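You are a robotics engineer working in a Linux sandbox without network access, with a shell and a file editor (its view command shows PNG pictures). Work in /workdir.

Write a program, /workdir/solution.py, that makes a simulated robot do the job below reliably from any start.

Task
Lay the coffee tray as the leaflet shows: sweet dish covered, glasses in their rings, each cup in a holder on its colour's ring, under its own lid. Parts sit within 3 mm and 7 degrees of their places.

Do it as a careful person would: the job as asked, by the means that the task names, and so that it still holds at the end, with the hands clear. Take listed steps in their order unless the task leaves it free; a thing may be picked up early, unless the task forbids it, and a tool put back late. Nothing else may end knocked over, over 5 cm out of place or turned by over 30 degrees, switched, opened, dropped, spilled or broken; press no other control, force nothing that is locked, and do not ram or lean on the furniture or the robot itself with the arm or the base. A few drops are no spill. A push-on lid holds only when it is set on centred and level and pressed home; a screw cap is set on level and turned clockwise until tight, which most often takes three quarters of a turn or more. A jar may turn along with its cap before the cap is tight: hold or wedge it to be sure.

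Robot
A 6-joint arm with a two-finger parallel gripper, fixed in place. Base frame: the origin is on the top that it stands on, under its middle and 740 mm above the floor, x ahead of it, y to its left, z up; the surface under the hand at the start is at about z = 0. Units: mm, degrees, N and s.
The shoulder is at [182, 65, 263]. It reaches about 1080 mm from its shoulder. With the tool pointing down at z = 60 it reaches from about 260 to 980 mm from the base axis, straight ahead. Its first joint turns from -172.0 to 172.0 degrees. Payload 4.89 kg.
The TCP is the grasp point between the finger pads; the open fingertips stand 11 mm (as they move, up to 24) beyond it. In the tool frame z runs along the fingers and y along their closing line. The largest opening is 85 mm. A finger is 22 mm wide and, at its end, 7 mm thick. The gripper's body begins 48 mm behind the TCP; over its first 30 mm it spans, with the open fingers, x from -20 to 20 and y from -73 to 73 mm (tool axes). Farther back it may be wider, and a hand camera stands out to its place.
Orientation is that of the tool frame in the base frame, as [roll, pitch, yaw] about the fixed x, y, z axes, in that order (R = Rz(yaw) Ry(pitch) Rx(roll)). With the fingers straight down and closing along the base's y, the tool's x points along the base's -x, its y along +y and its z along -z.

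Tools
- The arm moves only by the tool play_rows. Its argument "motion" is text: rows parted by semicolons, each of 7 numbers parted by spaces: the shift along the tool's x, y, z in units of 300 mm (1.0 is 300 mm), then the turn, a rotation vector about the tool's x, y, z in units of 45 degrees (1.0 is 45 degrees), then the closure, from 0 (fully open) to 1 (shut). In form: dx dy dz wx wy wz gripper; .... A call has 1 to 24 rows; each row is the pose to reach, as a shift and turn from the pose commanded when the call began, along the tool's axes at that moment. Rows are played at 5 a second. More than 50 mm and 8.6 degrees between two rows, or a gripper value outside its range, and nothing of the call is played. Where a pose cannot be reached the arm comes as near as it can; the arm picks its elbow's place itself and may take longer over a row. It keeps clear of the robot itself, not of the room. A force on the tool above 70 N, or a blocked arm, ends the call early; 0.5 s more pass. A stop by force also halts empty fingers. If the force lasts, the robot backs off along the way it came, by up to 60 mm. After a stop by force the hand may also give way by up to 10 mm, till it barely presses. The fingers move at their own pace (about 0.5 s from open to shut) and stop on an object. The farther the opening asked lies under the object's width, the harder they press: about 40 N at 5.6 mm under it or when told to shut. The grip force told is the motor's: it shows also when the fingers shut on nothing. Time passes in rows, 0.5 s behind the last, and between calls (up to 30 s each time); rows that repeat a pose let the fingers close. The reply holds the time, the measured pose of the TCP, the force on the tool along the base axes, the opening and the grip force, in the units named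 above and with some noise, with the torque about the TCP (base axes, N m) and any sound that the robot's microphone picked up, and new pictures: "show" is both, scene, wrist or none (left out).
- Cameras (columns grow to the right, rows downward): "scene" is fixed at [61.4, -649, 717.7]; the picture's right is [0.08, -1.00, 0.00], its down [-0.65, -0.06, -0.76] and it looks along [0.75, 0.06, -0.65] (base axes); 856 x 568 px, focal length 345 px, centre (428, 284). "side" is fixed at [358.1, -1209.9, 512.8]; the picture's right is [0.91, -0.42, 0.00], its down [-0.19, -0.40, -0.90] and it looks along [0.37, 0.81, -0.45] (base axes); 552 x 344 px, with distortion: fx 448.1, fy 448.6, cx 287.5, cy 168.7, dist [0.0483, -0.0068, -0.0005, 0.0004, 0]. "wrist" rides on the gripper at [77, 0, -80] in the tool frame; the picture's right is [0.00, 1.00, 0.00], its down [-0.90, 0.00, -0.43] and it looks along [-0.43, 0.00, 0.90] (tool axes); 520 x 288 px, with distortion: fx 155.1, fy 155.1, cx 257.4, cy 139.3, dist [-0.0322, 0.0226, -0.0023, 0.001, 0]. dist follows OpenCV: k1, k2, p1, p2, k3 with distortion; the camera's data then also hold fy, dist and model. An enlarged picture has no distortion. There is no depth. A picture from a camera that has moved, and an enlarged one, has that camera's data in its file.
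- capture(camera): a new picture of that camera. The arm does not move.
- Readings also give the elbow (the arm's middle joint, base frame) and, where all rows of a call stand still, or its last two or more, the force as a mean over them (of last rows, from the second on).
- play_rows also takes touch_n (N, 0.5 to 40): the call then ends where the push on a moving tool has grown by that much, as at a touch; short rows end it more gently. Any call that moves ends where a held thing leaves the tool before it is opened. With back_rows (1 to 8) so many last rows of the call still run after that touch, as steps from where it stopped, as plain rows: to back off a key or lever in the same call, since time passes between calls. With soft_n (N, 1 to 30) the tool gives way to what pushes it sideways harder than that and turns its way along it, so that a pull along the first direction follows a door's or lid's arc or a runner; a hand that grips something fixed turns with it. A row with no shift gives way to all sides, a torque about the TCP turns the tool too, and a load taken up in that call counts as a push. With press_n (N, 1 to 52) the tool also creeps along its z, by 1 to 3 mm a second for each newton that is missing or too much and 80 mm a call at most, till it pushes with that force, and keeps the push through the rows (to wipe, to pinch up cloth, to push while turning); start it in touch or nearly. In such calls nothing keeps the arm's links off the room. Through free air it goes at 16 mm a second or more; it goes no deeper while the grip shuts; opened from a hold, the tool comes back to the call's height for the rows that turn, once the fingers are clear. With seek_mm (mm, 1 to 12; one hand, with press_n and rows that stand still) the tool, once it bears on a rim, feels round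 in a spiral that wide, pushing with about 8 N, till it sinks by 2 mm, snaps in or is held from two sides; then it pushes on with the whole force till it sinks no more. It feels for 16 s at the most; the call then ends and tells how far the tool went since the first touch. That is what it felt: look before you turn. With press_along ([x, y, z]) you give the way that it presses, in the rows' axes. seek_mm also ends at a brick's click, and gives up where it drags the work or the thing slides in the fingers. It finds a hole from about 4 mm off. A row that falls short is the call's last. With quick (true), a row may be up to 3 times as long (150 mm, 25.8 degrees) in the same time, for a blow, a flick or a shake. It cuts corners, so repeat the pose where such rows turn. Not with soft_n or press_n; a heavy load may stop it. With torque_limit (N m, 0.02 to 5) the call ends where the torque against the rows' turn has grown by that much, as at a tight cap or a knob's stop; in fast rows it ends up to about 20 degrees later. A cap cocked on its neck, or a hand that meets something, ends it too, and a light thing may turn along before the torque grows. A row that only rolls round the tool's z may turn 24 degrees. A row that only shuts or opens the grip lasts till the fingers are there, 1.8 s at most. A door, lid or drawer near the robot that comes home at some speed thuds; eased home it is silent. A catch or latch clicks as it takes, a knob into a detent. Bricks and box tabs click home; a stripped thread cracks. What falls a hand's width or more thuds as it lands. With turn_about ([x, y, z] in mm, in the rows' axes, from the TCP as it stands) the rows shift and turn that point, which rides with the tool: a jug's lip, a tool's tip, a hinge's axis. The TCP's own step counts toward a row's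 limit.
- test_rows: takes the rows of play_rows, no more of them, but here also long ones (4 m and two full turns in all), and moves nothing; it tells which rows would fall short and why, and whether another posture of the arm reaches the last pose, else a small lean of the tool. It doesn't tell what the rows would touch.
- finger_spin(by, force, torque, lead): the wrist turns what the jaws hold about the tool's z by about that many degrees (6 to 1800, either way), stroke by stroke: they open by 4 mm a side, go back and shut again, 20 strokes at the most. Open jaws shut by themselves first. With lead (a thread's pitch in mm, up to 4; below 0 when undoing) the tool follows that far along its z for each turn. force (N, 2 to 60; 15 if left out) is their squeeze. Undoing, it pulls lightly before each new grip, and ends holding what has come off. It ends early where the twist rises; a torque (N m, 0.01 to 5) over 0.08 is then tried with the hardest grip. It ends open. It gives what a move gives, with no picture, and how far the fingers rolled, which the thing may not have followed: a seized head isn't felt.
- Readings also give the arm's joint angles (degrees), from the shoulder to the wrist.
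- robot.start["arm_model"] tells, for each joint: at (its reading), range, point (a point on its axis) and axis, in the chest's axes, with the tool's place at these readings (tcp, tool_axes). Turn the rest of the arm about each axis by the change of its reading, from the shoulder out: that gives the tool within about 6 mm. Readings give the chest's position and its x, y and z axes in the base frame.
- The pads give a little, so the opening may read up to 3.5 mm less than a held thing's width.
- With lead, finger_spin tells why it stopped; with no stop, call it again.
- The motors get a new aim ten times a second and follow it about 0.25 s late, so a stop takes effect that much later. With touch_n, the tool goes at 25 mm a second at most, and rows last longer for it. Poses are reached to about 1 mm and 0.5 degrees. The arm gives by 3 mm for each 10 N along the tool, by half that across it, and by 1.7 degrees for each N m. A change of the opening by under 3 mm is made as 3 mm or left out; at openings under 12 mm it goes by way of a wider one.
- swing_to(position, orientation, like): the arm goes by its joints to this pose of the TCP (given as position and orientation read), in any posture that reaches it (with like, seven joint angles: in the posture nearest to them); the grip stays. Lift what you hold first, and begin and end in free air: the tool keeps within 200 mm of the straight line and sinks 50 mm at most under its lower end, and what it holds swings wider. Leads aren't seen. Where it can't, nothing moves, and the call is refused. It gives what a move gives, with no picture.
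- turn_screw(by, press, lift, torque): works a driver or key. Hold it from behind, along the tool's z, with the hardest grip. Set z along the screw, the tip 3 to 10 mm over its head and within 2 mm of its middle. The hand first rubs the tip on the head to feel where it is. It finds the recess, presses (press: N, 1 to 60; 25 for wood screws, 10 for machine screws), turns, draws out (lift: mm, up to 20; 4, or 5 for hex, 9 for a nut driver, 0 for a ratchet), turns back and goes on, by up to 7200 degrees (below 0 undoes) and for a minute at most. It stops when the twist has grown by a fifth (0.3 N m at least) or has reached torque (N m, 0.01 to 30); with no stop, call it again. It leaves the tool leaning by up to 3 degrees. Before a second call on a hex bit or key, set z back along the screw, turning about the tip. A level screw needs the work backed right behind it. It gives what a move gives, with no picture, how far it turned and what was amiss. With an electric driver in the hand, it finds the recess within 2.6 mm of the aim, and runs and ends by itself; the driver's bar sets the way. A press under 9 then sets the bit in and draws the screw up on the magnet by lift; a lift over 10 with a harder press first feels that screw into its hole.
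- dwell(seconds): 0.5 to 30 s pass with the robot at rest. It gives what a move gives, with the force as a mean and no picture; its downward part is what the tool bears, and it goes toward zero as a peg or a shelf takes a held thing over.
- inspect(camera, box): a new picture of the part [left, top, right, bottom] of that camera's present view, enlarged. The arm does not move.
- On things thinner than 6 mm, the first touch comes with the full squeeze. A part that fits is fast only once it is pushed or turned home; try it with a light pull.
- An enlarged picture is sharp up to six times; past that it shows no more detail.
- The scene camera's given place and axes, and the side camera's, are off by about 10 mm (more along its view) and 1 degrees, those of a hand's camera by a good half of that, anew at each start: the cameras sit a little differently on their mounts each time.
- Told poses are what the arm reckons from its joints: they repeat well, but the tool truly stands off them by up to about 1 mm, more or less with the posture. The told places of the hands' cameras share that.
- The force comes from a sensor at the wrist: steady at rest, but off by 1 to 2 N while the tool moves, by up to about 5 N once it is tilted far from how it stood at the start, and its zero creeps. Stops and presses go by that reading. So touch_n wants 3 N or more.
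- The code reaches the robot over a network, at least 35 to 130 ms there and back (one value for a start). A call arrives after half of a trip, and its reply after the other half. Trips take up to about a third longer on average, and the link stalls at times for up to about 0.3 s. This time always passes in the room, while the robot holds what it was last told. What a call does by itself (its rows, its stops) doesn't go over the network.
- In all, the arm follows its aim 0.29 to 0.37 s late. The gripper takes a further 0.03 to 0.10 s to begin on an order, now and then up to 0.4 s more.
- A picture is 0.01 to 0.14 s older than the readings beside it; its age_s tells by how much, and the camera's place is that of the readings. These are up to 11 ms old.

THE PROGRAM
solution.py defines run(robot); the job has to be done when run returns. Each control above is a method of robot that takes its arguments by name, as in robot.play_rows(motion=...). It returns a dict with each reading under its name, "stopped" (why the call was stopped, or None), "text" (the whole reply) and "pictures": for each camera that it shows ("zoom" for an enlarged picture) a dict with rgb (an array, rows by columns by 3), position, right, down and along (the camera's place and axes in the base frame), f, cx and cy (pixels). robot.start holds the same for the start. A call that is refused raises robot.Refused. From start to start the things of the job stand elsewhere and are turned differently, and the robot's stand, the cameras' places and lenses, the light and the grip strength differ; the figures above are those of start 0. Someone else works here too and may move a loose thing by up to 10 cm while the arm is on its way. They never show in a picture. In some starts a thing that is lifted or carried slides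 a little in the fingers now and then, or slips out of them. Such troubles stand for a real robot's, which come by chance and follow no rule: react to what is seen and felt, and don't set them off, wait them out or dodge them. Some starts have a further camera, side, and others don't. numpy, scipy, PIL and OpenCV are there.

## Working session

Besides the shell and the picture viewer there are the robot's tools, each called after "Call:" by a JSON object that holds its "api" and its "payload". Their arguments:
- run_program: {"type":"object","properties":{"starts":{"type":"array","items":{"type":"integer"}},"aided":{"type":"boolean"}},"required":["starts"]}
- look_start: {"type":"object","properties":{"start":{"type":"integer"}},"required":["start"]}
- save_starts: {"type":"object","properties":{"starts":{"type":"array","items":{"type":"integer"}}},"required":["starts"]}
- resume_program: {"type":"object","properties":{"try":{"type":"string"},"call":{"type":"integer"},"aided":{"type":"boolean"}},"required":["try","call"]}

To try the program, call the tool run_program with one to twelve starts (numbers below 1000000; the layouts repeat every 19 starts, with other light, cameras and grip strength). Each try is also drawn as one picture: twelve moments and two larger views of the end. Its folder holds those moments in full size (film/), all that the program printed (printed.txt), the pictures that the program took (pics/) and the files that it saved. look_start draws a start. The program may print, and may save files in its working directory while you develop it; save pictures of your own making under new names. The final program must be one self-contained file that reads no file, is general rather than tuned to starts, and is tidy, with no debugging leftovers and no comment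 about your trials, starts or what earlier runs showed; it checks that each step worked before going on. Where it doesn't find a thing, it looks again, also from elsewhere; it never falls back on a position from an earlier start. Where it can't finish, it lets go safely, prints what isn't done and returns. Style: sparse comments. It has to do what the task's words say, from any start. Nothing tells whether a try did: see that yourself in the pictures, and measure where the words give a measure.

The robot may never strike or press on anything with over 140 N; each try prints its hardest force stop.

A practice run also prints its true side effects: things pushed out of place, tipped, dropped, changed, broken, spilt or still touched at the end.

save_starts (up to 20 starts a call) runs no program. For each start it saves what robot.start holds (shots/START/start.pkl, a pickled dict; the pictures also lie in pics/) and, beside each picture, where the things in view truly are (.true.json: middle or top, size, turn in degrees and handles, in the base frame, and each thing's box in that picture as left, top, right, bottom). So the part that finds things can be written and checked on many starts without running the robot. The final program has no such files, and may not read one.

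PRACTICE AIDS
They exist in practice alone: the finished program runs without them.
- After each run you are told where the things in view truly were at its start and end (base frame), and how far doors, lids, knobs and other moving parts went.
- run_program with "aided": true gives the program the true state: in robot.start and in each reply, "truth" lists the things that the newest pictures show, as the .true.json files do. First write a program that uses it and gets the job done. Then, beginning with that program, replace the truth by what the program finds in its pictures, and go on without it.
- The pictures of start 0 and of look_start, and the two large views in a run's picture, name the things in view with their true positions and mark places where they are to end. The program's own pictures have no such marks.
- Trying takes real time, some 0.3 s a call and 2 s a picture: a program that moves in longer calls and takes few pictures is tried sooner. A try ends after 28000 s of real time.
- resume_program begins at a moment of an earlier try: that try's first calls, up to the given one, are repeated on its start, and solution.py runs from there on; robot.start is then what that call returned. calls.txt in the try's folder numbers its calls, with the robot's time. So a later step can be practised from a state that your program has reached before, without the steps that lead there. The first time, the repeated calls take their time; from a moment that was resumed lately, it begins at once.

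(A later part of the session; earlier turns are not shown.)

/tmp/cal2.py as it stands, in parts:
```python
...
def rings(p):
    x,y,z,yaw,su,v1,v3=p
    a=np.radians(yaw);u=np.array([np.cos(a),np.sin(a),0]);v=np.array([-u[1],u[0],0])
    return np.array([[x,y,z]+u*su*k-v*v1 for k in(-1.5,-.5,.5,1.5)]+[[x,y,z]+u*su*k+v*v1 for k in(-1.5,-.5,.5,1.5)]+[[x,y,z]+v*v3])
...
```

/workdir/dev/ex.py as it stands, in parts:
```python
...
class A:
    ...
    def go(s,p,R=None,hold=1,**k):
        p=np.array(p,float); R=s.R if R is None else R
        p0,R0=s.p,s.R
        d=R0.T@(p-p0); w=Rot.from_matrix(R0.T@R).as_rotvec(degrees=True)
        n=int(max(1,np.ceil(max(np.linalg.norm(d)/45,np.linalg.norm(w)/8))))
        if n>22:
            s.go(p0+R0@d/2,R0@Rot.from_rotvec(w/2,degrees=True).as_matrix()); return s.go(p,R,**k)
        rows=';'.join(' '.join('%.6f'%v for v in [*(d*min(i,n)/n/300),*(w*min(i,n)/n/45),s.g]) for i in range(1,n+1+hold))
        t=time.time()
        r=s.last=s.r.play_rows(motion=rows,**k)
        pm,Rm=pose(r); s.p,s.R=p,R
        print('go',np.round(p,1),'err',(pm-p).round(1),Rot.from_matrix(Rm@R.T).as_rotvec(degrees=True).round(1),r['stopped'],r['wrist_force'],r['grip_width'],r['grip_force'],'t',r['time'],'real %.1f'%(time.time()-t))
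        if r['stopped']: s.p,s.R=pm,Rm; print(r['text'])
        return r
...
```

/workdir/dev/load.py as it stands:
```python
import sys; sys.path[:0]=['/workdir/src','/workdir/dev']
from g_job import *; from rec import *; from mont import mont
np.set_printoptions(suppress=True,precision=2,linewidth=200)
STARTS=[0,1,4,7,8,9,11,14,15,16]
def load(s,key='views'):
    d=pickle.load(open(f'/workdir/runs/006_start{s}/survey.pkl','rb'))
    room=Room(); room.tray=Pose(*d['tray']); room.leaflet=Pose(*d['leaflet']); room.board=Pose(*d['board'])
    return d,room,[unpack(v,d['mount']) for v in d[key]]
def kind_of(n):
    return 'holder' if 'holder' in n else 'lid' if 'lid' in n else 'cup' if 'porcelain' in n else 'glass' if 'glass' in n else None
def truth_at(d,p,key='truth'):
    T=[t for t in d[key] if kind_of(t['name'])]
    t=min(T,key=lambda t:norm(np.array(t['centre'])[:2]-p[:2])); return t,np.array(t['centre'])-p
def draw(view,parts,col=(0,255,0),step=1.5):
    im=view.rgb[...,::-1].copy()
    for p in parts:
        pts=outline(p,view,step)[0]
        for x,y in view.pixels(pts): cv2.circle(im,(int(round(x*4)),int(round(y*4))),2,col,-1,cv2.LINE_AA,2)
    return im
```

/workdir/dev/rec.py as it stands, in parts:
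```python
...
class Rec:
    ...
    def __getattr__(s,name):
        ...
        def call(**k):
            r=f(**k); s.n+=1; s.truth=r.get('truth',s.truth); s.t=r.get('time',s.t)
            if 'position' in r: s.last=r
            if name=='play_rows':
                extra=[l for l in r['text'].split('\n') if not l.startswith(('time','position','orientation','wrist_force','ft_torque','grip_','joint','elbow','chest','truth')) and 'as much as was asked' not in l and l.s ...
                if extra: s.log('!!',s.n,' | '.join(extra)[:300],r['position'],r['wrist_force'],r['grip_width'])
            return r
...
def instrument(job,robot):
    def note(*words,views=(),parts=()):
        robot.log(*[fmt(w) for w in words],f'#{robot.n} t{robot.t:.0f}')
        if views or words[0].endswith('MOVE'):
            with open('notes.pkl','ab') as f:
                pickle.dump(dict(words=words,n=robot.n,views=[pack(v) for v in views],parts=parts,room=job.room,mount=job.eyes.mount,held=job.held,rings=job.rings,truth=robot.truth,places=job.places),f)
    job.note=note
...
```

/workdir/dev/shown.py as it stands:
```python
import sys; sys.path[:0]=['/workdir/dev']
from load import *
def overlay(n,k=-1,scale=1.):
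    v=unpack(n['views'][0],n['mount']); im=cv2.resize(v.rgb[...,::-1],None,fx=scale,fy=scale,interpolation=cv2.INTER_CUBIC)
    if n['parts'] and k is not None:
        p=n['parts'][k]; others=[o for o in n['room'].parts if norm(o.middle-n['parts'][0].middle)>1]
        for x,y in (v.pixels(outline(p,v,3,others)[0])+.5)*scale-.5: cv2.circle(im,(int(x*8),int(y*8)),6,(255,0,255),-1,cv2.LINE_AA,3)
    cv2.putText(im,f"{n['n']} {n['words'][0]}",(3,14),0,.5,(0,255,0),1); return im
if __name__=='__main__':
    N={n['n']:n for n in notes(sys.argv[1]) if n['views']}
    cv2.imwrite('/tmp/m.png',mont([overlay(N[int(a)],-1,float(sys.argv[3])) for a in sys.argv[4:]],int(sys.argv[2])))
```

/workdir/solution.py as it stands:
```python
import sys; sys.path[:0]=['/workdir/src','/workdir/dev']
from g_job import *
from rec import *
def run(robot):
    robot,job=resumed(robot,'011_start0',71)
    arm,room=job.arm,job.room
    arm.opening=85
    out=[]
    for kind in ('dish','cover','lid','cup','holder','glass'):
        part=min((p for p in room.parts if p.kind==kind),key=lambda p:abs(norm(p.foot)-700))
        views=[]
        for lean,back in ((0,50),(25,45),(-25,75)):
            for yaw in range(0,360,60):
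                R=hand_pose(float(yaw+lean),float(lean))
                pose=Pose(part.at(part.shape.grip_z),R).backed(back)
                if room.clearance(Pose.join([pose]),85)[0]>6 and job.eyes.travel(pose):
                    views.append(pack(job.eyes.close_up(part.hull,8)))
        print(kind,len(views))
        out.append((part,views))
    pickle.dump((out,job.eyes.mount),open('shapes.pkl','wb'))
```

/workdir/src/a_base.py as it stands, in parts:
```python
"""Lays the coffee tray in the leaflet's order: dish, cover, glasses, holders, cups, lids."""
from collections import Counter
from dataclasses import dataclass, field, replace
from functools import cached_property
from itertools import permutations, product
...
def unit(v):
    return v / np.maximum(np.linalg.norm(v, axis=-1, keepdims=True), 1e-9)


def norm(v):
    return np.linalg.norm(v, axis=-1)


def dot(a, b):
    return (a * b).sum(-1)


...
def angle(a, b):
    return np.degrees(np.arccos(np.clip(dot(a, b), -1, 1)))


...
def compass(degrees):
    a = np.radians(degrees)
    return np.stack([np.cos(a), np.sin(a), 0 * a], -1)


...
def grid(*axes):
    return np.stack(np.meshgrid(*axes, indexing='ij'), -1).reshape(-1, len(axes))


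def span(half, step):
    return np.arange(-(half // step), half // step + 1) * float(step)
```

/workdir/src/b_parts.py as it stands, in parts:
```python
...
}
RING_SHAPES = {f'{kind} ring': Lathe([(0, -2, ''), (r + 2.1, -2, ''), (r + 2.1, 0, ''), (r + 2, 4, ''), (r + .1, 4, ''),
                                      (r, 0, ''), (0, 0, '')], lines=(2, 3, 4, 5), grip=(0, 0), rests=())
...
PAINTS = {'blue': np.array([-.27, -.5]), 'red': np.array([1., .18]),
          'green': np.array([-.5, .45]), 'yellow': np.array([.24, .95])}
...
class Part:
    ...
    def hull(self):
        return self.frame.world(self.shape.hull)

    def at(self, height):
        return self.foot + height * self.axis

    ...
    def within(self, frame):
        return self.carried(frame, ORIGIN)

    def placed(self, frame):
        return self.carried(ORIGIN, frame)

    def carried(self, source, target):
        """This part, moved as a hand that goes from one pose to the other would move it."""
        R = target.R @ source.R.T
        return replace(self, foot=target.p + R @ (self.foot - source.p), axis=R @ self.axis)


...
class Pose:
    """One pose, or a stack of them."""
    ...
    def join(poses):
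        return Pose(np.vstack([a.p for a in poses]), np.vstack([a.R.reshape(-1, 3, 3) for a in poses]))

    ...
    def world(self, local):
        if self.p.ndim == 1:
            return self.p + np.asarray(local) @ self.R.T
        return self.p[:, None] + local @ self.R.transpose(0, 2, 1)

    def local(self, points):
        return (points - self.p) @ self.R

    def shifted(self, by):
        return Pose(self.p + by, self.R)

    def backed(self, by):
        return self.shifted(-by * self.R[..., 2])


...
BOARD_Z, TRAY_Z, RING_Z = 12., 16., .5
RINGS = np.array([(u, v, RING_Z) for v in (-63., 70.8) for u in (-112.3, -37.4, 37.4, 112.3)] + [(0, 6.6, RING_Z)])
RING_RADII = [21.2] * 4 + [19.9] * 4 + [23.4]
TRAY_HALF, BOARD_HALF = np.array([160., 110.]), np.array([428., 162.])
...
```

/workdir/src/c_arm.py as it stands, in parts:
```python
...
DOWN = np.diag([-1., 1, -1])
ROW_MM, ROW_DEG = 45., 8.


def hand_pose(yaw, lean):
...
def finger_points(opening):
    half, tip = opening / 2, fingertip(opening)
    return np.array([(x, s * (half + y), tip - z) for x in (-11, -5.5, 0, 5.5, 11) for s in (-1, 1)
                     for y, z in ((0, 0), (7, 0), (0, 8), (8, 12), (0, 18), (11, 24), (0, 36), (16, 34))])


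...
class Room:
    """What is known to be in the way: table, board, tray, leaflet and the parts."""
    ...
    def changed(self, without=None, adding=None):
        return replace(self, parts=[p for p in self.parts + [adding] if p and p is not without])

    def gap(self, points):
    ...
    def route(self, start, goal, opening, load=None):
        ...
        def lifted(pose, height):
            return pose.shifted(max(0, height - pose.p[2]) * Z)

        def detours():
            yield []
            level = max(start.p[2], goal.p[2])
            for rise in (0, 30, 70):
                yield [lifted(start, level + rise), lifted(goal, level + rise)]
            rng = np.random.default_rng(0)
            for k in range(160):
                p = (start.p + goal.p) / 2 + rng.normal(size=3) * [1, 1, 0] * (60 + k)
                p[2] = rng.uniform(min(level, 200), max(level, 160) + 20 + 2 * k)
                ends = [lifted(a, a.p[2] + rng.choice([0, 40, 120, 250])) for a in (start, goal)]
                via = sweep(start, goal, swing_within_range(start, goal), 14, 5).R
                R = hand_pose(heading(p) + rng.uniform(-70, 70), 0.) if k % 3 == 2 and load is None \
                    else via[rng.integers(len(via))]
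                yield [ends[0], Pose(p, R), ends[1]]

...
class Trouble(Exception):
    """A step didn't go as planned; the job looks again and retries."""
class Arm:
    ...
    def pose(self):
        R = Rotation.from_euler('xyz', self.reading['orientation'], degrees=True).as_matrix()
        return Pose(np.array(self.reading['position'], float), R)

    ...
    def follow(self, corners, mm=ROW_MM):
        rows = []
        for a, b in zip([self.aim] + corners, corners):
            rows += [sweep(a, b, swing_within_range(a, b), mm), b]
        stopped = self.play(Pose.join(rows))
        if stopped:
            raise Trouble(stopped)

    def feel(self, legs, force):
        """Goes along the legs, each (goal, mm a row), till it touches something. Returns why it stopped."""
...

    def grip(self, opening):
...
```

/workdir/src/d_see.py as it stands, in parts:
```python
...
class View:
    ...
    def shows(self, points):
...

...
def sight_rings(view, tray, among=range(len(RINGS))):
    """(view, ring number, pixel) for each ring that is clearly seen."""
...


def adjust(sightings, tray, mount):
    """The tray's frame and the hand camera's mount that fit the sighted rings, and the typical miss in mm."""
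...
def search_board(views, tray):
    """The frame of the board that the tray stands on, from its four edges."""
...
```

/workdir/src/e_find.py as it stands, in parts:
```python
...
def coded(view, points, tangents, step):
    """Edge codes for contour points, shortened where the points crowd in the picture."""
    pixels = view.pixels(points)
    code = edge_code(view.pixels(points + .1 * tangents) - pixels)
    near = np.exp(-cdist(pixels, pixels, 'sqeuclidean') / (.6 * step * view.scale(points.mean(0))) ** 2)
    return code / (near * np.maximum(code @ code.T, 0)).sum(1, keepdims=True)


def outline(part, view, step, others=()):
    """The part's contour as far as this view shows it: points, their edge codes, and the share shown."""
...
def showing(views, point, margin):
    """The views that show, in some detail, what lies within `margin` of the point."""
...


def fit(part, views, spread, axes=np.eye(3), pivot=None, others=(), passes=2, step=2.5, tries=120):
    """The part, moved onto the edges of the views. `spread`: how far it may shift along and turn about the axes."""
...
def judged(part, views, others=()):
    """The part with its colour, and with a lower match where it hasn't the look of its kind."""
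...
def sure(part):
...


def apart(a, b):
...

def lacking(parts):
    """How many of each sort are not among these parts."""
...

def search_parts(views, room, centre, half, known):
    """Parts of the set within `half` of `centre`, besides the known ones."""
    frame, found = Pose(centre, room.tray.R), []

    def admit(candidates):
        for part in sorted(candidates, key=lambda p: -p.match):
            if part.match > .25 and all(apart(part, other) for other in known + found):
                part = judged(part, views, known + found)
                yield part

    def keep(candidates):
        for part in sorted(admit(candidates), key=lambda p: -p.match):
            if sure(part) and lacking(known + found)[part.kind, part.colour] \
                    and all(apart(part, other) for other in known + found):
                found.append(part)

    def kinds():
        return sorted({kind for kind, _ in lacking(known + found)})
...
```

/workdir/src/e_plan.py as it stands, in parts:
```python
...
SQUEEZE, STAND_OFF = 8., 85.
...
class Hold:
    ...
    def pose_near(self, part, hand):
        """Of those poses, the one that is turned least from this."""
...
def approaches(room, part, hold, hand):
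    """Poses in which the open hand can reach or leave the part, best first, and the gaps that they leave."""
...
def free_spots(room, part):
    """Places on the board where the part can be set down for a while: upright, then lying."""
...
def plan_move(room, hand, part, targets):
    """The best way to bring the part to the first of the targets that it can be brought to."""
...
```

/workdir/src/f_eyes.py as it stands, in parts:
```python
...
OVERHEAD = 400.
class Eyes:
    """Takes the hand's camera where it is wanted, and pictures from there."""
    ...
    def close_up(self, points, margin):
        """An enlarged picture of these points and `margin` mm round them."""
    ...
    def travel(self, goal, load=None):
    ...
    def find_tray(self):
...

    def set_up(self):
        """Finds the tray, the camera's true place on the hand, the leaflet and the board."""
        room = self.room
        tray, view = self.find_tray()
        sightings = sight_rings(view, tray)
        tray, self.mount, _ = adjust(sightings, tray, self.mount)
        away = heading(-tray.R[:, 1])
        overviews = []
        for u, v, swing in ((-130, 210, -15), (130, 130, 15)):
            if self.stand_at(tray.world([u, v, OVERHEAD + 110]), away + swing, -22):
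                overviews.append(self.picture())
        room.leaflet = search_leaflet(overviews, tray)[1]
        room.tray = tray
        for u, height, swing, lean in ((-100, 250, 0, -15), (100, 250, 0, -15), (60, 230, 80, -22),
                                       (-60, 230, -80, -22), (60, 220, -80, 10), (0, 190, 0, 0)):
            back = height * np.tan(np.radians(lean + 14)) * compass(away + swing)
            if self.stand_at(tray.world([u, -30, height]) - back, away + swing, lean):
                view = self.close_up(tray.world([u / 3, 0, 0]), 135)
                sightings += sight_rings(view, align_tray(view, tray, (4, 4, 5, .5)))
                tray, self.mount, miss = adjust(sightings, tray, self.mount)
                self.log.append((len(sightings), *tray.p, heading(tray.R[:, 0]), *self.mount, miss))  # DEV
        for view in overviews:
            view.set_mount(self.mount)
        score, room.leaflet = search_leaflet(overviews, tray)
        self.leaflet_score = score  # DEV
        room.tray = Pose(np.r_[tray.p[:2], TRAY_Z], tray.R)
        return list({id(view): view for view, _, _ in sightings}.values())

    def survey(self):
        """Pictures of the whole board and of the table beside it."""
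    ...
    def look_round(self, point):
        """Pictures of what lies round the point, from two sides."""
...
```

```bash
cd /workdir; cat > src/g_job.py <<'E'
from f_eyes import *  # DEV


# ---------------------------------------------------------------- the job

ON_TOP = {'cover': 29., 'cup': 13., 'lid': 42.}
STEEPEST = 30
TRIES_A_PLACE = 10


@dataclass(eq=False)
class Place:
    """Where a part belongs: in a ring, or on the part of the place below."""
    kind: str
    colour: str
    ring: int
    below: 'Place' = None

    @property
    def column(self):
        return (self.below.column if self.below else []) + [self]


def seated(part, goal):
    return norm((part.middle - goal.middle)[:2]) < 2.6 and abs(part.foot[2] - goal.foot[2]) < 2.2 \
        and angle(part.axis, goal.axis) < 5


class Job:
    def __init__(self, robot):
        self.arm, self.room = Arm(robot), Room()
        self.eyes = Eyes(robot, self.arm, self.room)
        self.places, self.rings, self.doubted = [], [], []
        self.held = None

    def note(self, *words, **data):  # DEV
        pass  # DEV

    def begin(self):
        room = self.room
        views = self.eyes.set_up()
        self.lay_out_rings()
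        ridges = [ring.at(RING_Z) + RING_RADII[0] * compass(np.arange(0, 360, 6.)) for ring in self.rings[:4]]
        hues = np.array([np.median(np.vstack([v.hues(ridge) for v in views if v.shows(ridge).all()]), 0)
                         for ridge in ridges])
        colours = min(permutations(PAINTS), key=lambda order: norm(hues - [PAINTS[c] for c in order]).sum())
        dish = Place('dish', '', 8)
        holders = [Place('holder', '', k) for k in range(4)]
        cups = [Place('cup', colour, below.ring, below) for colour, below in zip(colours, holders)]
        self.places = [dish, Place('cover', '', 8, dish)] + [Place('glass', '', k) for k in range(4, 8)] \
            + holders + cups + [Place('lid', below.colour, below.ring, below) for below in cups]
        views = self.eyes.survey()
        room.board = search_board(views, room.tray)
        self.take_stock(views)

    def lay_out_rings(self):
        self.rings = [Part(f'{kind} ring', self.room.tray.world(centre * [1, 1, 0]), Z)
                      for kind, centre in zip(['holder'] * 4 + ['glass'] * 4 + ['dish'], RINGS)]

    # ------------------------------------------------------------ what is where

    def seat(self, place):
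        """What the part of this place rests in, or would."""
        return self.occupant(place.below) or self.goal(place.below) if place.below else self.rings[place.ring]

    def goal(self, place):
        return Part(place.kind, self.seat(place).at(ON_TOP.get(place.kind, 0)), Z, place.colour)

    def occupant(self, place):
        goal = self.goal(place)
        return next((p for p in self.room.parts if p.name == goal.name and seated(p, goal)), None)

    def loose(self):
        laid = [self.occupant(place) for place in self.places]
        return [part for part in self.room.parts if part not in laid]

    def others(self, part):
        return self.room.changed(without=part).parts

    def replace_part(self, old, new):
        self.room.parts = self.room.changed(old, new).parts
        return new

    def covered(self, part):
        return any(part is self.occupant(p.below) and self.occupant(p) for p in self.places if p.below)

    def take_stock(self, views, centre=None):
        """Brings the list of parts up to date with these views."""
        room = self.room
        for place in reversed(self.places):
            if place.below and lacking(room.parts)[place.kind, place.colour] and self.occupant(place.below):
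                seen = judged(fit(self.goal(place), views, (1.5, 1.5, 2, 4, 4, 0)), views)
                if sure(seen) and seen.colour == place.colour:
                    room.parts.append(seen)
        for part in sorted(room.parts, key=lambda p: -p.foot[2]):
            shown = sum(outline(part, v, 5, self.others(part))[2] for v in showing(views, part.middle, 10))
            if shown > .6 and not self.covered(part):
                seen = self.refit(part, views)
                self.replace_part(part, seen if sure(judged(seen, views, self.others(part))) else None)
        centre, half = (room.board.world([0, 60, 0]), BOARD_HALF + [100, 90]) if centre is None else (centre, (190, 190))
        room.parts += search_parts(views, room, centre, half, self.doubted)
        self.note('stock', len(room.parts), dict(lacking(room.parts)), views=views)  # DEV

    def check_tray(self, views):
        """Finds the tray anew if its empty rings aren't where they were."""
        room = self.room
        empty = [r for r in self.rings if showing(views, r.foot, 0) and all(p.gap(r.foot[None]) > 25 for p in room.parts)]
        found = [sure(fit(ring, views, (1.5, 1.5, 0, 0, 0, 0), others=room.parts)) for ring in empty]
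        if len(found) > 1 and sum(found) < len(found) / 3:
            before, loose = room.tray, self.loose()
            room.tray = self.eyes.find_tray_again()
            room.parts = [p if p in loose else p.carried(before, room.tray) for p in room.parts]
            self.lay_out_rings()

    def refit(self, part, views, reach=2.):
        """The part as these views show it, taken to stand as before if that fits about as well."""
        others = self.others(part)
        if part.tilt < 3:
            level = fit(part, views, (reach, reach, 0, 0, 0, 0), others=others)
            free = fit(level, views, (1, 1, 1.5, 3, 3, 0), others=others)
            self.note('  refit', level.match, free.match, free.middle - level.middle, free.tilt)  # DEV
            return free if free.match > level.match + .05 and not seated(free, level) else level
        return fit(part, views, (reach, reach, 1, 2, 2, 4), others=others)

    def look_at(self, part):
        """The part as a close picture shows it now."""
        view = self.eyes.close_up(part.hull, 9)
        seen = self.refit(part, [view])
        self.note('look', part.name, seen.foot - part.foot, seen.tilt, seen.match, views=[view], parts=[part, seen])  # DEV
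        if not sure(judged(seen, [view], self.others(part))):
            self.replace_part(part, None)
            self.doubted.append(part)
            raise Trouble(f'the {part.name} is not where it was', part.middle)
        return self.replace_part(part, seen)

    def look_at_held(self):
        hand, hold = self.arm.pose, self.held
        part = hold.part.placed(hand)
        view = self.eyes.close_up(part.hull, 8)
        options = dict(axes=hand.R, pivot=hand.world(hold.contact), others=self.room.parts)
        near = fit(part, [view], (1.2, .7, 0, 0, 0, 0), **options)
        free = fit(near, [view], (3, .7, 3, 1.5, 7, 1.5), passes=3, **options)
        seen = free if free.match > near.match + .06 else near
        self.note('held', (near.within(hand).foot - hold.part.foot), near.match, 'free', free.within(hand).foot - hold.part.foot,  # DEV
                  angle(free.axis, part.axis), free.match, views=[view], parts=[part, near, free])  # DEV
        if sure(seen):
            self.held = replace(hold, part=seen.within(hand))
        return self.held.part.placed(hand)

    def find_seat(self, place):
        seat, held = self.seat(place), self.held.part.placed(self.arm.pose)
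        view = self.eyes.close_up(seat.hull, 7)
        seen = fit(seat, [view], (1.2, 1.2, 0, 0, 0, 0), others=self.others(seat) + [held])
        self.note('seat', seat.name, seen.foot - seat.foot, seen.match, views=[view], parts=[seat, seen])  # DEV
        if not sure(seen):
            raise Trouble(f'the {seat.name} is not where it was', seat.foot)
        if place.below:
            self.replace_part(seat, seen)
        else:
            self.rings[place.ring] = seen

    # ------------------------------------------------------------ taking and setting down

    def go(self, pose):
        if not self.eyes.travel(pose, self.held.part.hull if self.held else None):
            raise Trouble('there is no clear way')
        self.check_grip()

    def check_grip(self):
        if self.held and self.arm.width < self.arm.opening + 1.5:
            point, name, self.held = self.arm.pose.p, self.held.part.name, None
            raise Trouble(f'the {name} slipped out', point)

    def take(self, part, plan):
        arm, hold, take = self.arm, plan.hold, plan.take
        arm.opening = hold.opening
        self.go(take.backed(STAND_OFF))
        for back in (25 + max(0, -hold.part.hull[:, 2].min()), 0):
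            seen = self.look_at(part)
            if norm(seen.middle - part.middle) > 3.5 or angle(seen.axis, part.axis) > 8:
                raise Trouble(f'the {part.name} has moved')
            part, take = seen, hold.pose_near(seen, take)
            arm.follow([take.backed(arm.aim.local(take.p)[2])])
            stopped = arm.feel([(take.backed(back), 5.)], 6) if not back else arm.follow([take.backed(back)], 30)
            if stopped:
                raise Trouble(f'something is in the way to the {part.name}', part.middle)
        hand = arm.pose
        arm.grip(hold.width - SQUEEZE)
        self.note('grip', hold.width, arm.width, arm.reading['grip_force'], arm.reading['wrist_force'])  # DEV
        if not hold.width - SQUEEZE + 1.5 < arm.width < hold.width + 3:
            raise Trouble(f'the {part.name} is not between the fingers', part.middle)
        held = part.within(hand)
        centred = held.foot - Y * held.at(dot(hold.contact - held.foot, held.axis))[1]
        self.held = replace(hold, part=replace(held, foot=centred))
        self.replace_part(part, None)
        arm.follow([arm.aim.shifted(20 * Z)], 10)
        self.check_grip()

    def set_down(self, target, put, place=None):
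        arm, room = self.arm, self.room
        top = max([target.foot[2] + 5] + [p.hull[:, 2].max() for p in room.parts if p.gap(target.hull).min() < 3])
        clear = top + 8 - target.foot[2]
        aside = -unit(put.R[:, 0] * [1, 1, 0]) * np.clip(24 + 60 * put.R[2, 0], 0, 50) if place else 0
        self.go(put.shifted((clear + 32) * Z + aside))
        for _ in range(3):
            self.look_at_held()
            if place:
                self.find_seat(place)
                target = self.goal(place)
            put = self.held.pose_near(target, put)
            arm.follow([put.shifted(clear * Z)], 20)
            if self.feel_for_seat(target, put, 2. if place else 5.):
                part = self.look_at_held()
                return self.release(replace(part, foot=np.r_[part.foot[:2], target.foot[2]], axis=target.axis))
            arm.follow([arm.aim.shifted((clear + 32) * Z), put.shifted((clear + 32) * Z + aside)], 15)
        raise Trouble(f'the {target.name} does not sit', target.foot)

    def feel_for_seat(self, target, put, tolerance):
        """Lowers the part till it stands at its seat's height; each touch on the rim rules some places out."""
        arm = self.arm
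        offsets = grid(span(4, .25), span(4, .25), [0])
        odds, offset = np.exp(-.5 * norm(offsets / .9) ** 2), np.zeros(3)
        for _ in range(6):
            aim = put.shifted(offset)
            touched = arm.feel([(aim.shifted(5.5 * Z), 5.), (aim.shifted(-5 * Z), 1.)], 4)
            self.check_grip()
            miss = self.held.part.placed(arm.pose).foot - target.foot
            self.note('touch', bool(touched), miss, arm.reading['wrist_force'])  # DEV
            if not touched or miss[2] < tolerance:
                return bool(touched)
            odds *= np.where(norm((offsets - miss)[:, :2]) < 1.1, .08, 1)
            offset = offsets[np.argmax(np.exp(-cdist(offsets, offsets, 'sqeuclidean')) @ odds)]
            arm.follow([arm.aim.shifted(3 * Z), put.shifted(offset + max(miss[2] + 3, 6) * Z)])
        return False

    def release(self, part):
        arm = self.arm
        arm.grip(self.held.opening)
        self.held = None
        self.room.parts.append(part)
        arm.follow([arm.aim.backed(25)], 12)
        arm.follow([arm.aim.backed(45)])
        return self.look_at(part)

    def park(self):
        """Sets what is held on a free spot of the board, or else down where it is."""
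        arm = self.arm
        for spot in free_spots(self.room, self.held.part.placed(arm.pose)):
            for _, put in approaches(self.room.changed(adding=spot), spot, self.held, arm.aim)[:2]:
                try:
                    return self.set_down(spot, put)
                except Trouble as trouble:
                    if not self.held:
                        raise
                    print(trouble.args[0])
        arm.feel([(arm.aim.shifted(-arm.aim.p[2] * Z), 4.)], 4)
        return self.release(self.held.part.placed(arm.pose))

    # ------------------------------------------------------------ the order of the work

    def move(self, parts, place=None):
        """Brings one of the parts to the place, or else to a free spot. False if there is no way to."""
        for part in parts:
            targets = [(self.goal(place), STEEPEST)] if place else ((s, 180) for s in free_spots(self.room, part))
            plan = plan_move(self.room, self.arm.aim, part, targets)
            if plan:
                self.note('\nMOVE', part.name, part.foot, part.tilt, 'lean', plan.hold.lean, 'cost', plan.hold.cost, bool(place))  # DEV
                self.take(part, plan)
                self.set_down(plan.target, plan.put, place)
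                return True
        return False

    def step(self, place):
        """Fills the place, or makes one move that leads there."""
        goal, loose = self.goal(place), self.loose()
        parts = sorted((p for p in loose if p.name == goal.name), key=lambda p: norm(p.foot - goal.foot) + 20 * p.tilt)
        if not parts:
            raise Trouble(f'no {goal.name} is to be seen')
        if self.move([p for p in loose if p is not parts[0] and p.gap(goal.hull).min() < 4]):
            return

        def nearness(other):
            return min(other.gap(p.hull).min() for p in (parts[0], goal))

        neighbours = sorted((p for p in loose if p not in parts and nearness(p) < 60), key=nearness)
        if not (self.move(parts, place) or self.move(parts) or self.move(neighbours)):
            raise Trouble(f'there is no way to take the {goal.name}', parts[0].middle)

    def let_go(self):
        """Leaves the hand empty, open and drawn back."""
        arm = self.arm
        self.check_grip()
        if self.held:
            self.park()
        elif arm.aim.p[2] < OVERHEAD / 2:
            arm.grip(max(arm.opening, arm.width + 10 * (arm.reading['grip_force'] > 1)))
            arm.follow([arm.aim.backed(40)], 15)

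    def recover(self, points):
        """Frees the hand and looks round the points where something went wrong."""
        for _ in range(3):
            try:
                self.let_go()
                while points:
                    views = self.eyes.look_round(points[-1])
                    self.check_tray(views)
                    self.take_stock(views, points.pop())
                if lacking(self.room.parts):
                    self.take_stock(self.eyes.survey())
                return
            except Trouble as trouble:
                print(trouble.args[0])
                points += trouble.args[1:]

    def undone(self):
        return [place for place in self.places if not all(map(self.occupant, place.column))]

    def lay(self):
        self.begin()
        tries = Counter()
        for _ in range(4):
            while open_places := [p for p in self.undone() if all(tries[q] < TRIES_A_PLACE for q in p.column)]:
                tries[open_places[0]] += 1
                try:
                    self.step(open_places[0])
                except Trouble as trouble:
                    print(trouble.args[0])
                    self.note('TROUBLE', trouble.args[0])  # DEV
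                    self.recover(list(trouble.args[1:]))
            undone = self.undone()
            self.recover([self.room.tray.p])
            if self.undone() == undone:
                return


def run(robot):
    job = Job(robot)
    try:
        job.lay()
    except (Trouble, robot.Refused) as trouble:
        print('stopped:', trouble.args[0])
        with suppress(Trouble, robot.Refused):
            job.let_go()
    with suppress(Trouble, robot.Refused):
        job.eyes.rise()
    undone = [job.goal(place).name for place in job.undone()] if job.places else ['everything']
    print('not done: ' + ', '.join(undone) if undone else 'the tray is laid')
E
python - <<'E'
def sub(f,a,b,n=1):
    s=open(f).read(); assert a in s,(f,a); open(f,'w').write(s.replace(a,b,n))
sub('src/a_base.py',"from collections import Counter\n","from collections import Counter\nfrom contextlib import suppress\n")
sub('src/e_find.py','''def search_parts(views, room, centre, half, known):
    """Parts of the set within `half` of `centre`, besides the known ones."""
    frame, found = Pose(centre, room.tray.R), []

    def admit(candidates):
        for part in sorted(candidates, key=lambda p: -p.match):
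            if part.match > .25 and all(apart(part, other) for other in known + found):
                part = judged(part, views, known + found)
                yield part
''','''def search_parts(views, room, centre, half, doubted=()):
    """Parts of the set within `half` of `centre`, besides the known ones. Doubted sightings count for less."""
    frame, known, found = Pose(centre, room.tray.R), room.parts, []

    def admit(candidates):
        for part in candidates:
            if part.match > .25 and all(apart(part, other) for other in known + found):
                part = judged(part, views, known + found)
                part.match *= .88 ** sum(d.kind == part.kind and norm(d.middle - part.middle) < 6
                                         and angle(d.axis, part.axis) < 15 for d in doubted)
                yield part
''')
sub('src/f_eyes.py','''    def set_up(self):''','''    def find_tray_again(self):
        tray, view = self.find_tray()
        tray, _, _ = adjust(sight_rings(view, tray), tray, self.mount)
        return Pose(np.r_[tray.p[:2], TRAY_Z], tray.R)

    def set_up(self):''')
sub('src/c_arm.py','''        def detours():
            yield []
            level = max(start.p[2], goal.p[2])
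            for rise in (0, 30, 70):
                yield [lifted(start, level + rise), lifted(goal, level + rise)]
''','''        def detours():
            low = finger_points(opening) if load is None else np.vstack([finger_points(opening), load])
            if norm((goal.p - start.p)[:2]) > 70:
                yield [lifted(a, a.p[2] + OVER_LOOSE - a.world(low)[:, 2].min()) for a in (start, goal)]
            else:
                yield []
            level = max(start.p[2], goal.p[2], 130)
            for rise in (0, 30, 70):
                yield [lifted(start, level + rise), lifted(goal, level + rise)]
            yield []
''')
sub('src/c_arm.py',"ROW_MM, ROW_DEG = 45., 8.\n","ROW_MM, ROW_DEG = 45., 8.\nOVER_LOOSE = 92.  # fingers and load travel above the tallest loose part, as things may have been moved\n")
sub('dev/rec.py',"'chest','truth')","'chest','truth','mean force')")
E
cat > dev/wrapper.py <<'E'
import sys; sys.path[:0]=['/workdir/src','/workdir/dev']
import g_job
from rec import *
def run(robot):
    t=time.time()
    robot=Rec(robot); J=g_job.Job
    def make(r):
        job=J(r); instrument(job,r); return job
    g_job.Job=make
    try: g_job.run(robot)
    finally: g_job.Job=J
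    print('real',round(time.time()-t))
E
cp dev/wrapper.py solution.py; python -c "import solution"
```

```text
(no output)
```

Call:
{"api": "run_program", "payload": {"starts": [0], "aided": true}}

```text
start 0: the program ran to its end; ended at 895 s after 684 calls; force stops 0; side effects: none; picture: runs/013_start0/film.png
truly, at the start (base frame, mm): coffee tray middle [689.0, -350.0, 19.0], turned 45.0 degrees; cup holder middle [467.0, -436.0, 35.0], turned 45.0 degrees; blue porcelain cup middle [844.0, -408.0, 36.0], turned 137.0 degrees; blue cup lid middle [363.0, -571.0, 34.0], turned -123.0 degrees; small water glass middle [552.0, -733.0, 45.0], turned 156.0 degrees; cup holder middle [939.0, -216.0, 35.0], turned -86.0 degrees; red porcelain cup middle [491.0, -544.0, 36.0], turned -166.0 degrees; red cup lid middle [1046.0, -166.0, 34.0], turned -26.0 degrees; small water glass middle [370.0, -476.0, 45.0], turned -161.0 degrees; cup holder middle [684.0, -586.0, 35.0], turned -103.0 degrees; green porcelain cup middle [943.0, -61.0, 36.0], turned 81.0 degrees; green cup lid middle [601.0, -668.0, 34.0], turned -139.0 degrees; small water glass middle [775.0, -127.0, 45.0], turned 45.0 degrees; cup holder middle [839.0, -191.0, 35.0], turned 45.0 degrees; yellow porcelain cup middle [457.0, -694.0, 36.0], turned 4.0 degrees; yellow cup lid middle [803.0, -45.0, 34.0], turned -78.0 degrees
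truly, at the end (base frame, mm): coffee tray middle [689.0, -350.0, 19.0], turned 45.0 degrees; cup holder middle [708.0, -421.0, 39.0], turned 75.0 degrees; blue porcelain cup middle [654.0, -475.0, 53.0], turned 128.0 degrees; blue cup lid middle [653.0, -475.0, 93.0], turned -94.0 degrees; small water glass middle [720.0, -222.0, 49.0], turned -165.0 degrees; cup holder middle [814.0, -316.0, 39.0], turned -95.0 degrees; red porcelain cup middle [708.0, -421.0, 53.0], turned -146.0 degrees; red cup lid middle [709.0, -422.0, 93.0], turned -56.0 degrees; small water glass middle [560.0, -380.0, 49.0], turned -135.0 degrees; cup holder middle [655.0, -475.0, 39.0], turned -104.0 degrees; green porcelain cup middle [761.0, -369.0, 53.0], turned 61.0 degrees; green cup lid middle [760.0, -369.0, 93.0], turned -119.0 degrees; small water glass middle [613.0, -327.0, 49.0], turned 25.0 degrees; cup holder middle [761.0, -369.0, 39.0], turned -25.0 degrees; yellow porcelain cup middle [813.0, -316.0, 53.0], turned 45.0 degrees; yellow cup lid middle [813.0, -314.0, 93.0], turned -97.0 degrees
the cover is not where it was
the glass does not sit
the glass does not sit
the glass does not sit
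the glass does not sit
the tray is laid
real 959
```

```bash
cd /workdir; grep -v "refit" runs/013_start0/log.txt | cut -c1-130 | awk 'NR<=75'
```

```text
stock 18 {} #70 t70

MOVE dish [595.0 -562.1 12.0] 0.00 lean 0.00 cost 0.00 True #70 t70
look dish [-0.3 -0.6 0.0] 0.00 0.69 #72 t88
look dish [-0.3 0.3 0.0] 0.00 0.66 #75 t91
grip 58.16 55.90 38.90 [0.2 0.9 0.7] #78 t96
held [-0.6 0.2 0.0] 0.58 free [0.1 0.3 -0.8] 0.26 0.60 #81 t100
seat dish ring [0.4 -0.4 0.0] 0.56 #82 t100
touch True [0.4 -0.4 0.0] [0.5 0.2 0.5] #84 t105
held [0.1 0.6 -0.0] 0.54 free [1.7 0.7 -1.1] 0.95 0.58 #85 t105
look dish [0.0 -0.8 0.0] 0.00 0.69 #89 t109

MOVE cover [948.4 -342.6 12.0] 0.00 lean 14.00 cost 2.00 True #89 t109
look cover [0.3 -0.0 0.0] 0.00 0.63 #91 t112
look cover [-1.1 2.7 0.0] 0.00 0.05 #94 t114
TROUBLE the cover is not where it was #94 t114
stock 18 {} #102 t124

MOVE cover [919.0 -288.2 12.0] 0.00 lean 7.00 cost 1.00 True #102 t124
look cover [-0.1 -0.1 0.0] 0.00 0.62 #105 t134
look cover [-0.1 0.0 0.0] 0.00 0.62 #108 t136
grip 13.80 13.70 28.60 [0.3 0.4 0.1] #111 t141
held [-0.3 0.6 -0.0] 0.56 free [-0.5 0.6 0.9] 0.63 0.56 #114 t145
seat dish [-0.0 0.2 0.0] 0.67 #115 t145
touch True [-0.2 0.3 1.0] [0.6 0.0 1.0] #117 t150
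held [0.2 0.2 0.0] 0.57 free [0.1 0.1 0.5] 0.48 0.59 #118 t150
look cover [0.1 -0.6 0.0] 0.00 0.60 #122 t154

MOVE glass [370.2 -475.4 12.0] 0.00 lean 0.00 cost 0.00 True #122 t154
look glass [0.2 -0.2 0.0] 0.00 0.64 #124 t157
look glass [0.5 -0.1 0.0] 0.00 0.66 #127 t160
grip 40.37 38.80 38.60 [0.6 0.7 0.3] #130 t165
held [-0.4 1.0 -0.0] 0.27 free [-2.0 0.5 -0.0] 7.51 0.43 #133 t169
seat glass ring [-1.1 0.4 0.0] 0.53 #134 t169
touch True [0.4 -0.5 15.2] [1.3 0.3 1.2] #136 t172
touch True [-0.8 1.0 16.6] [0.9 0.3 0.4] #138 t175
touch True [-0.8 -0.6 16.5] [1.4 0.1 1.0] #140 t177
touch True [0.8 0.5 15.2] [0.6 0.7 0.9] #142 t180
touch True [0.5 -2.1 14.9] [0.9 -0.3 0.6] #144 t183
touch True [0.7 1.2 15.7] [0.9 -1.1 0.0] #146 t186
held [-0.3 -0.2 0.0] 0.39 free [0.4 -0.0 -1.9] 0.31 0.39 #149 t190
seat glass ring [1.4 0.9 0.0] 0.50 #150 t190
touch True [-0.3 0.0 15.0] [1.0 -0.4 1.3] #152 t193
touch True [0.1 0.8 15.8] [0.0 0.4 0.1] #154 t196
touch True [1.6 -0.8 15.0] [0.4 0.7 1.0] #156 t198
touch True [-0.3 -1.2 15.0] [0.4 0.0 1.4] #158 t201
touch True [-0.7 0.3 15.4] [2.1 0.2 -0.2] #160 t204
touch True [1.0 0.7 15.8] [0.6 0.5 0.0] #162 t207
held [-0.8 -0.1 0.0] 0.36 free [0.4 -0.5 -2.2] 0.63 0.39 #165 t211
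seat glass ring [0.2 0.5 0.0] 0.50 #166 t211
touch True [-0.3 0.1 14.8] [0.2 -0.5 1.1] #168 t214
touch True [0.8 -0.6 14.9] [0.2 0.6 -0.7] #170 t216
touch True [0.4 1.4 15.7] [-0.2 -0.2 1.7] #172 t219
touch True [-0.4 -0.9 14.5] [0.3 0.0 1.3] #174 t222
touch True [-0.6 0.8 15.1] [1.5 0.4 1.2] #176 t225
touch True [0.2 0.5 15.1] [0.1 0.3 1.0] #178 t227
TROUBLE the glass does not sit #180 t231
held [-0.9 0.3 -0.0] 0.39 free [-0.4 0.5 -2.6] 1.01 0.43 #182 t234
touch True [-0.2 0.6 14.2] [0.4 0.9 1.1] #184 t237
touch True [0.0 -1.2 13.8] [-0.1 0.4 0.2] #186 t239
touch True [1.7 0.4 14.4] [0.4 1.2 0.9] #188 t242
touch True [-1.2 -0.3 14.2] [0.1 1.1 1.2] #190 t245
touch True [1.1 -0.6 13.9] [0.2 0.8 0.4] #192 t248
touch True [0.1 1.4 14.0] [0.3 0.9 0.4] #194 t251
held [-0.1 0.0 0.0] 0.39 free [0.5 0.2 -2.9] 1.09 0.46 #197 t254
touch True [0.1 0.3 16.8] [-0.1 1.0 1.1] #199 t257
touch True [-0.8 -0.9 16.9] [0.4 1.1 0.6] #201 t260
touch True [1.0 -0.8 16.8] [0.2 0.0 0.4] #203 t263
touch True [-0.5 1.4 16.6] [0.5 0.6 0.1] #205 t266
touch True [0.8 1.2 16.7] [-0.2 0.5 0.9] #207 t268
touch True [-1.1 -0.2 16.6] [0.4 1.0 1.1] #209 t271
held [0.1 -0.2 0.0] 0.45 free [2.0 -0.8 -1.3] 1.10 0.46 #212 t275
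touch True [-0.3 0.0 16.4] [-0.3 0.9 1.4] #214 t277
touch True [0.7 -0.4 16.4] [-0.2 0.4 1.0] #216 t280
touch True [0.6 1.3 16.6] [-0.1 1.1 0.3] #218 t283
```

View /workdir/runs/013_start0/film.png

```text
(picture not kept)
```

```bash
cd /workdir; grep -v "refit" runs/013_start0/log.txt | cut -c1-130 | awk 'NR>75' | grep -v "touch True .* 1[3-7]\.[0-9]\] \[" | grep -v "^$" | sed 's/ t[0-9]*$//; s/ \[[^]]*\] #/ #/' | head -170
```

```text
held [-0.4 0.3 0.0] 0.43 free [-0.5 0.5 0.3] 0.12 0.43 #228
held [0.0 -0.1 0.0] 0.42 free [0.9 -0.6 -1.4] 0.23 0.44 #243
held [0.0 0.2 0.0] 0.40 free [1.6 -0.4 -1.9] 0.51 0.45 #258
held [0.1 -0.0 0.0] 0.39 free [1.9 -1.0 -0.4] 1.69 0.42 #274
held [-0.1 -0.0 0.0] 0.38 free [1.9 -0.7 -0.8] 1.49 0.42 #289
held [-0.7 0.1 0.0] 0.39 free [1.4 -1.0 -0.9] 1.47 0.40 #304
held [-0.2 0.4 0.0] 0.40 free [2.2 -0.6 -1.2] 1.64 0.45 #320
held [-0.2 -0.5 0.0] 0.41 free [2.5 -1.4 -1.4] 1.72 0.45 #335
touch True [0.8 0.9 10.9] #345
touch True [-1.7 0.6 10.8] #347
held [-1.6 0.1 0.0] 0.35 free [2.4 -1.1 9.4] 7.73 0.64 #350
touch True [-0.5 -0.7 -0.3] #352
held [0.1 0.4 -0.0] 0.68 free [0.4 0.4 -0.3] 0.08 0.69 #353
look glass [0.0 0.6 0.0] 0.00 0.69 #357
stock 18 {} #367
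MOVE glass [418.6 -502.7 12.0] 0.00 lean 0.00 cost 0.00 True #367
look glass [-0.1 0.2 0.0] 0.00 0.67 #369
look glass [-0.2 -0.1 0.0] 0.00 0.66 #372
grip 40.37 38.80 39.00 #375
held [0.3 -0.1 0.0] 0.59 free [-0.8 -0.1 2.2] 0.59 0.60 #378
seat glass ring [-1.1 -1.7 0.0] 0.53 #379
touch True [-0.3 0.4 0.3] #381
held [-0.4 0.0 -0.0] 0.65 free [-0.3 -0.3 0.1] 0.60 0.64 #382
look glass [0.1 -0.2 0.0] 0.00 0.69 #386
MOVE glass [774.8 -126.1 12.0] 0.00 lean 0.00 cost 0.00 True #386
look glass [0.8 -1.0 0.0] 0.00 0.67 #388
look glass [-0.1 0.1 0.0] 0.00 0.67 #391
grip 40.37 39.50 38.90 #394
held [0.4 -0.2 0.0] 0.67 free [-0.0 -0.2 0.8] 0.29 0.68 #397
seat glass ring [0.0 0.3 0.0] 0.52 #398
touch True [-0.1 0.2 0.1] #400
held [0.1 0.4 -0.0] 0.65 free [-0.2 0.3 0.8] 0.66 0.67 #401
look glass [0.1 -0.1 0.0] 0.00 0.68 #405
MOVE glass [896.9 -5.4 12.0] 0.00 lean 0.00 cost 0.00 True #405
look glass [0.4 -0.3 0.0] 0.00 0.67 #407
look glass [-0.3 0.0 0.0] 0.00 0.70 #410
grip 40.37 39.90 39.10 #413
held [-0.3 0.5 -0.0] 0.61 free [-1.4 0.8 1.8] 0.84 0.65 #416
seat glass ring [0.1 -0.2 0.0] 0.48 #417
touch True [0.4 -0.2 0.2] #419
held [0.5 -0.8 0.0] 0.63 free [-0.9 0.2 0.5] 1.25 0.67 #420
look glass [-0.5 0.8 0.0] 0.00 0.66 #424
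MOVE glass [553.1 -732.0 12.0] 0.00 lean 0.00 cost 0.00 True #424
look glass [-0.0 -1.2 0.0] 0.00 0.62 #426
look glass [-0.0 0.2 0.0] 0.00 0.64 #429
grip 40.37 40.30 38.80 #432
held [0.6 0.3 0.0] 0.59 free [-0.1 1.1 0.7] 1.12 0.62 #435
seat glass ring [-0.5 0.2 0.0] 0.51 #436
touch True [1.9 -1.2 0.1] #438
held [-0.1 0.1 0.0] 0.63 free [-0.7 0.9 0.5] 1.24 0.65 #439
look glass [0.0 0.5 0.0] 0.00 0.66 #443
MOVE holder [684.7 -585.8 12.0] 0.00 lean 0.00 cost 0.00 True #443
look holder [-0.2 -0.1 0.0] 0.00 0.69 #445
look holder [-0.2 0.0 0.0] 0.00 0.65 #448
grip 54.90 54.30 38.80 #451
held [-0.0 -0.2 0.0] 0.67 free [-0.6 -0.5 0.6] 0.41 0.68 #454
seat holder ring [-1.0 0.1 0.0] 0.58 #455
touch True [-0.1 -0.3 0.4] #457
held [0.1 0.3 -0.0] 0.65 free [-1.0 0.1 1.0] 0.65 0.68 #458
look holder [0.5 -0.0 0.0] 0.00 0.74 #462
MOVE holder [467.4 -435.6 12.0] 0.00 lean 0.00 cost 0.00 True #462
look holder [-0.1 0.2 0.0] 0.00 0.73 #464
look holder [0.3 0.0 0.0] 0.00 0.67 #467
grip 54.90 54.30 39.40 #470
held [0.5 -0.5 -0.0] 0.63 free [-0.6 -0.4 1.0] 0.58 0.68 #473
seat holder ring [-0.6 0.2 0.0] 0.53 #474
touch True [0.1 0.5 0.3] #476
held [0.3 0.1 -0.0] 0.64 free [-0.7 0.0 1.0] 0.42 0.67 #477
look holder [-0.2 0.4 0.0] 0.00 0.75 #481
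MOVE holder [839.0 -190.3 12.0] 0.00 lean 0.00 cost 0.00 True #481
look holder [0.2 -0.4 0.0] 0.00 0.72 #483
look holder [0.2 0.1 0.0] 0.00 0.69 #486
grip 54.90 52.80 30.30 #489
held [-0.1 0.6 -0.0] 0.58 free [-1.2 0.4 1.2] 0.62 0.62 #492
seat holder ring [-0.0 -0.2 0.0] 0.57 #493
touch True [-0.1 -0.2 0.4] #495
held [0.2 -0.5 0.0] 0.62 free [-0.8 -0.4 0.9] 0.65 0.65 #496
look holder [0.3 0.3 0.0] 0.00 0.75 #500
MOVE holder [939.7 -215.6 12.0] 0.00 lean 7.00 cost 1.00 True #500
look holder [-0.2 -0.4 0.0] 0.00 0.67 #502
look holder [-0.1 0.1 0.0] 0.00 0.65 #505
grip 54.90 52.80 31.00 #508
held [-0.4 0.6 0.0] 0.60 free [-1.5 0.6 0.9] 0.68 0.63 #511
seat holder ring [-0.1 0.2 0.0] 0.55 #512
touch True [0.1 0.1 0.1] #514
held [0.1 -0.1 0.0] 0.61 free [-1.0 -0.0 0.9] 0.65 0.64 #515
look holder [0.2 -0.5 0.0] 0.00 0.72 #519
MOVE blue cup [844.4 -406.9 12.0] 0.00 lean 0.00 cost 0.00 True #519
look blue cup [-0.1 -0.5 0.0] 0.00 0.66 #521
look blue cup [0.2 -0.4 0.0] 0.00 0.67 #524
grip 49.96 50.20 38.60 #527
held [0.3 0.6 0.0] 0.68 free [-0.6 0.4 0.7] 0.63 0.68 #530
seat holder [0.2 -0.1 0.0] 0.75 #531
touch True [-0.5 -0.1 0.5] #533
held [0.4 -0.2 -0.0] 0.66 free [-0.5 -0.4 0.6] 0.54 0.65 #534
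look blue cup [0.5 0.2 0.0] 0.00 0.68 #538
MOVE red cup [492.9 -544.0 12.0] 0.00 lean 0.00 cost 0.00 True #538
look red cup [-0.5 0.6 0.0] 0.00 0.69 #540
look red cup [-0.2 0.0 0.0] 0.00 0.70 #543
grip 49.96 50.50 39.40 #546
held [-0.3 0.1 0.0] 0.67 free [-0.5 -0.0 0.2] 0.24 0.68 #549
seat holder [0.1 -0.2 0.0] 0.75 #550
touch True [0.8 -0.4 -0.1] #552
held [-0.2 0.4 0.0] 0.64 free [0.3 0.2 -0.1] 0.43 0.64 #553
look red cup [-0.2 -0.4 0.0] 0.00 0.68 #557
MOVE green cup [943.6 -58.7 12.0] 0.00 lean 0.00 cost 0.00 True #557
look green cup [0.3 -2.0 0.0] 0.00 0.68 #559
look green cup [0.1 0.4 0.0] 0.00 0.69 #562
grip 49.96 49.80 38.90 #565
held [0.3 -0.0 -0.0] 0.67 free [-0.4 0.2 0.8] 0.35 0.68 #568
seat holder [0.1 -0.3 0.0] 0.74 #569
touch True [-0.2 0.0 0.6] #571
held [0.3 0.2 -0.0] 0.65 free [0.6 0.1 -0.1] 0.48 0.65 #572
look green cup [0.1 -0.0 0.0] 0.00 0.67 #576
MOVE yellow cup [458.2 -693.6 12.0] 0.00 lean 0.00 cost 0.00 True #576
look yellow cup [0.2 0.1 0.0] 0.00 0.69 #578
look yellow cup [0.0 -0.0 0.0] 0.00 0.71 #581
grip 49.96 48.60 39.00 #584
held [-0.0 -0.1 0.0] 0.66 free [-0.1 0.1 0.7] 0.47 0.68 #587
seat holder [-0.2 -0.0 0.0] 0.73 #588
touch True [-0.4 0.2 0.0] #590
held [-0.2 -0.5 0.0] 0.64 free [0.7 -0.1 0.0] 1.16 0.66 #591
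look yellow cup [-1.2 -0.1 0.0] 0.00 0.66 #595
MOVE blue lid [363.9 -570.9 12.0] 0.00 lean 0.00 cost 0.00 True #595
look blue lid [-0.2 0.2 0.0] 0.00 0.67 #597
look blue lid [0.1 0.4 0.0] 0.00 0.63 #600
grip 13.80 13.70 28.20 #603
held [0.1 -0.6 0.0] 0.56 free [0.6 -0.5 -0.2] 1.50 0.60 #606
seat blue cup [0.2 -0.5 0.0] 0.66 #607
touch True [-0.7 0.2 -0.5] #609
held [0.1 0.7 -0.0] 0.56 free [1.2 0.6 0.3] 1.98 0.60 #610
look blue lid [-0.1 -0.1 0.0] 0.00 0.69 #614
MOVE red lid [1046.2 -165.5 12.0] 0.00 lean 28.00 cost 4.00 True #614
look red lid [-0.5 -0.3 0.0] 0.00 0.58 #616
look red lid [-0.2 0.1 0.0] 0.00 0.57 #619
grip 13.80 13.70 29.20 #622
held [0.6 0.3 0.0] 0.54 free [1.1 0.4 -0.7] 0.60 0.57 #625
seat red cup [-0.1 -0.4 0.0] 0.67 #626
touch True [0.2 -0.2 -0.2] #628
held [-0.3 0.3 0.0] 0.54 free [0.7 0.4 -1.0] 1.37 0.57 #629
look red lid [0.5 -0.3 0.0] 0.00 0.57 #633
MOVE green lid [602.1 -667.1 12.0] 0.00 lean 0.00 cost 0.00 True #633
look green lid [-0.6 0.4 0.0] 0.00 0.66 #635
look green lid [0.4 -0.3 0.0] 0.00 0.63 #638
grip 13.80 13.70 28.50 #641
held [0.3 0.3 0.0] 0.54 free [1.1 0.3 -0.4] 1.65 0.57 #644
seat green cup [-0.4 0.2 0.0] 0.66 #645
touch True [-0.1 -0.0 -0.0] #647
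held [0.1 0.3 0.0] 0.59 free [0.8 -0.0 0.5] 1.79 0.60 #648
look green lid [-0.1 -0.1 0.0] 0.00 0.67 #652
MOVE yellow lid [802.6 -43.4 12.0] 0.00 lean 7.00 cost 1.00 True #652
look yellow lid [0.5 -1.1 0.0] 0.00 0.60 #654
look yellow lid [-0.1 0.3 0.0] 0.00 0.55 #657
grip 13.80 13.70 29.90 #660
held [0.4 -0.7 0.0] 0.45 free [1.5 -0.7 -1.4] 2.20 0.57 #663
seat yellow cup [0.6 0.7 0.0] 0.66 #664
touch True [-0.7 -0.2 0.9] #666
held [0.1 0.1 -0.0] 0.56 free [2.2 0.2 6.4] 7.23 0.39 #667
look yellow lid [1.0 1.0 0.0] 0.00 0.63 #671
stock 18 {} #683
```

```bash
cd /workdir; python dev/shown.py runs/013_start0 3 1 127 133 134 149 182 212
```

```text
(no output)
```

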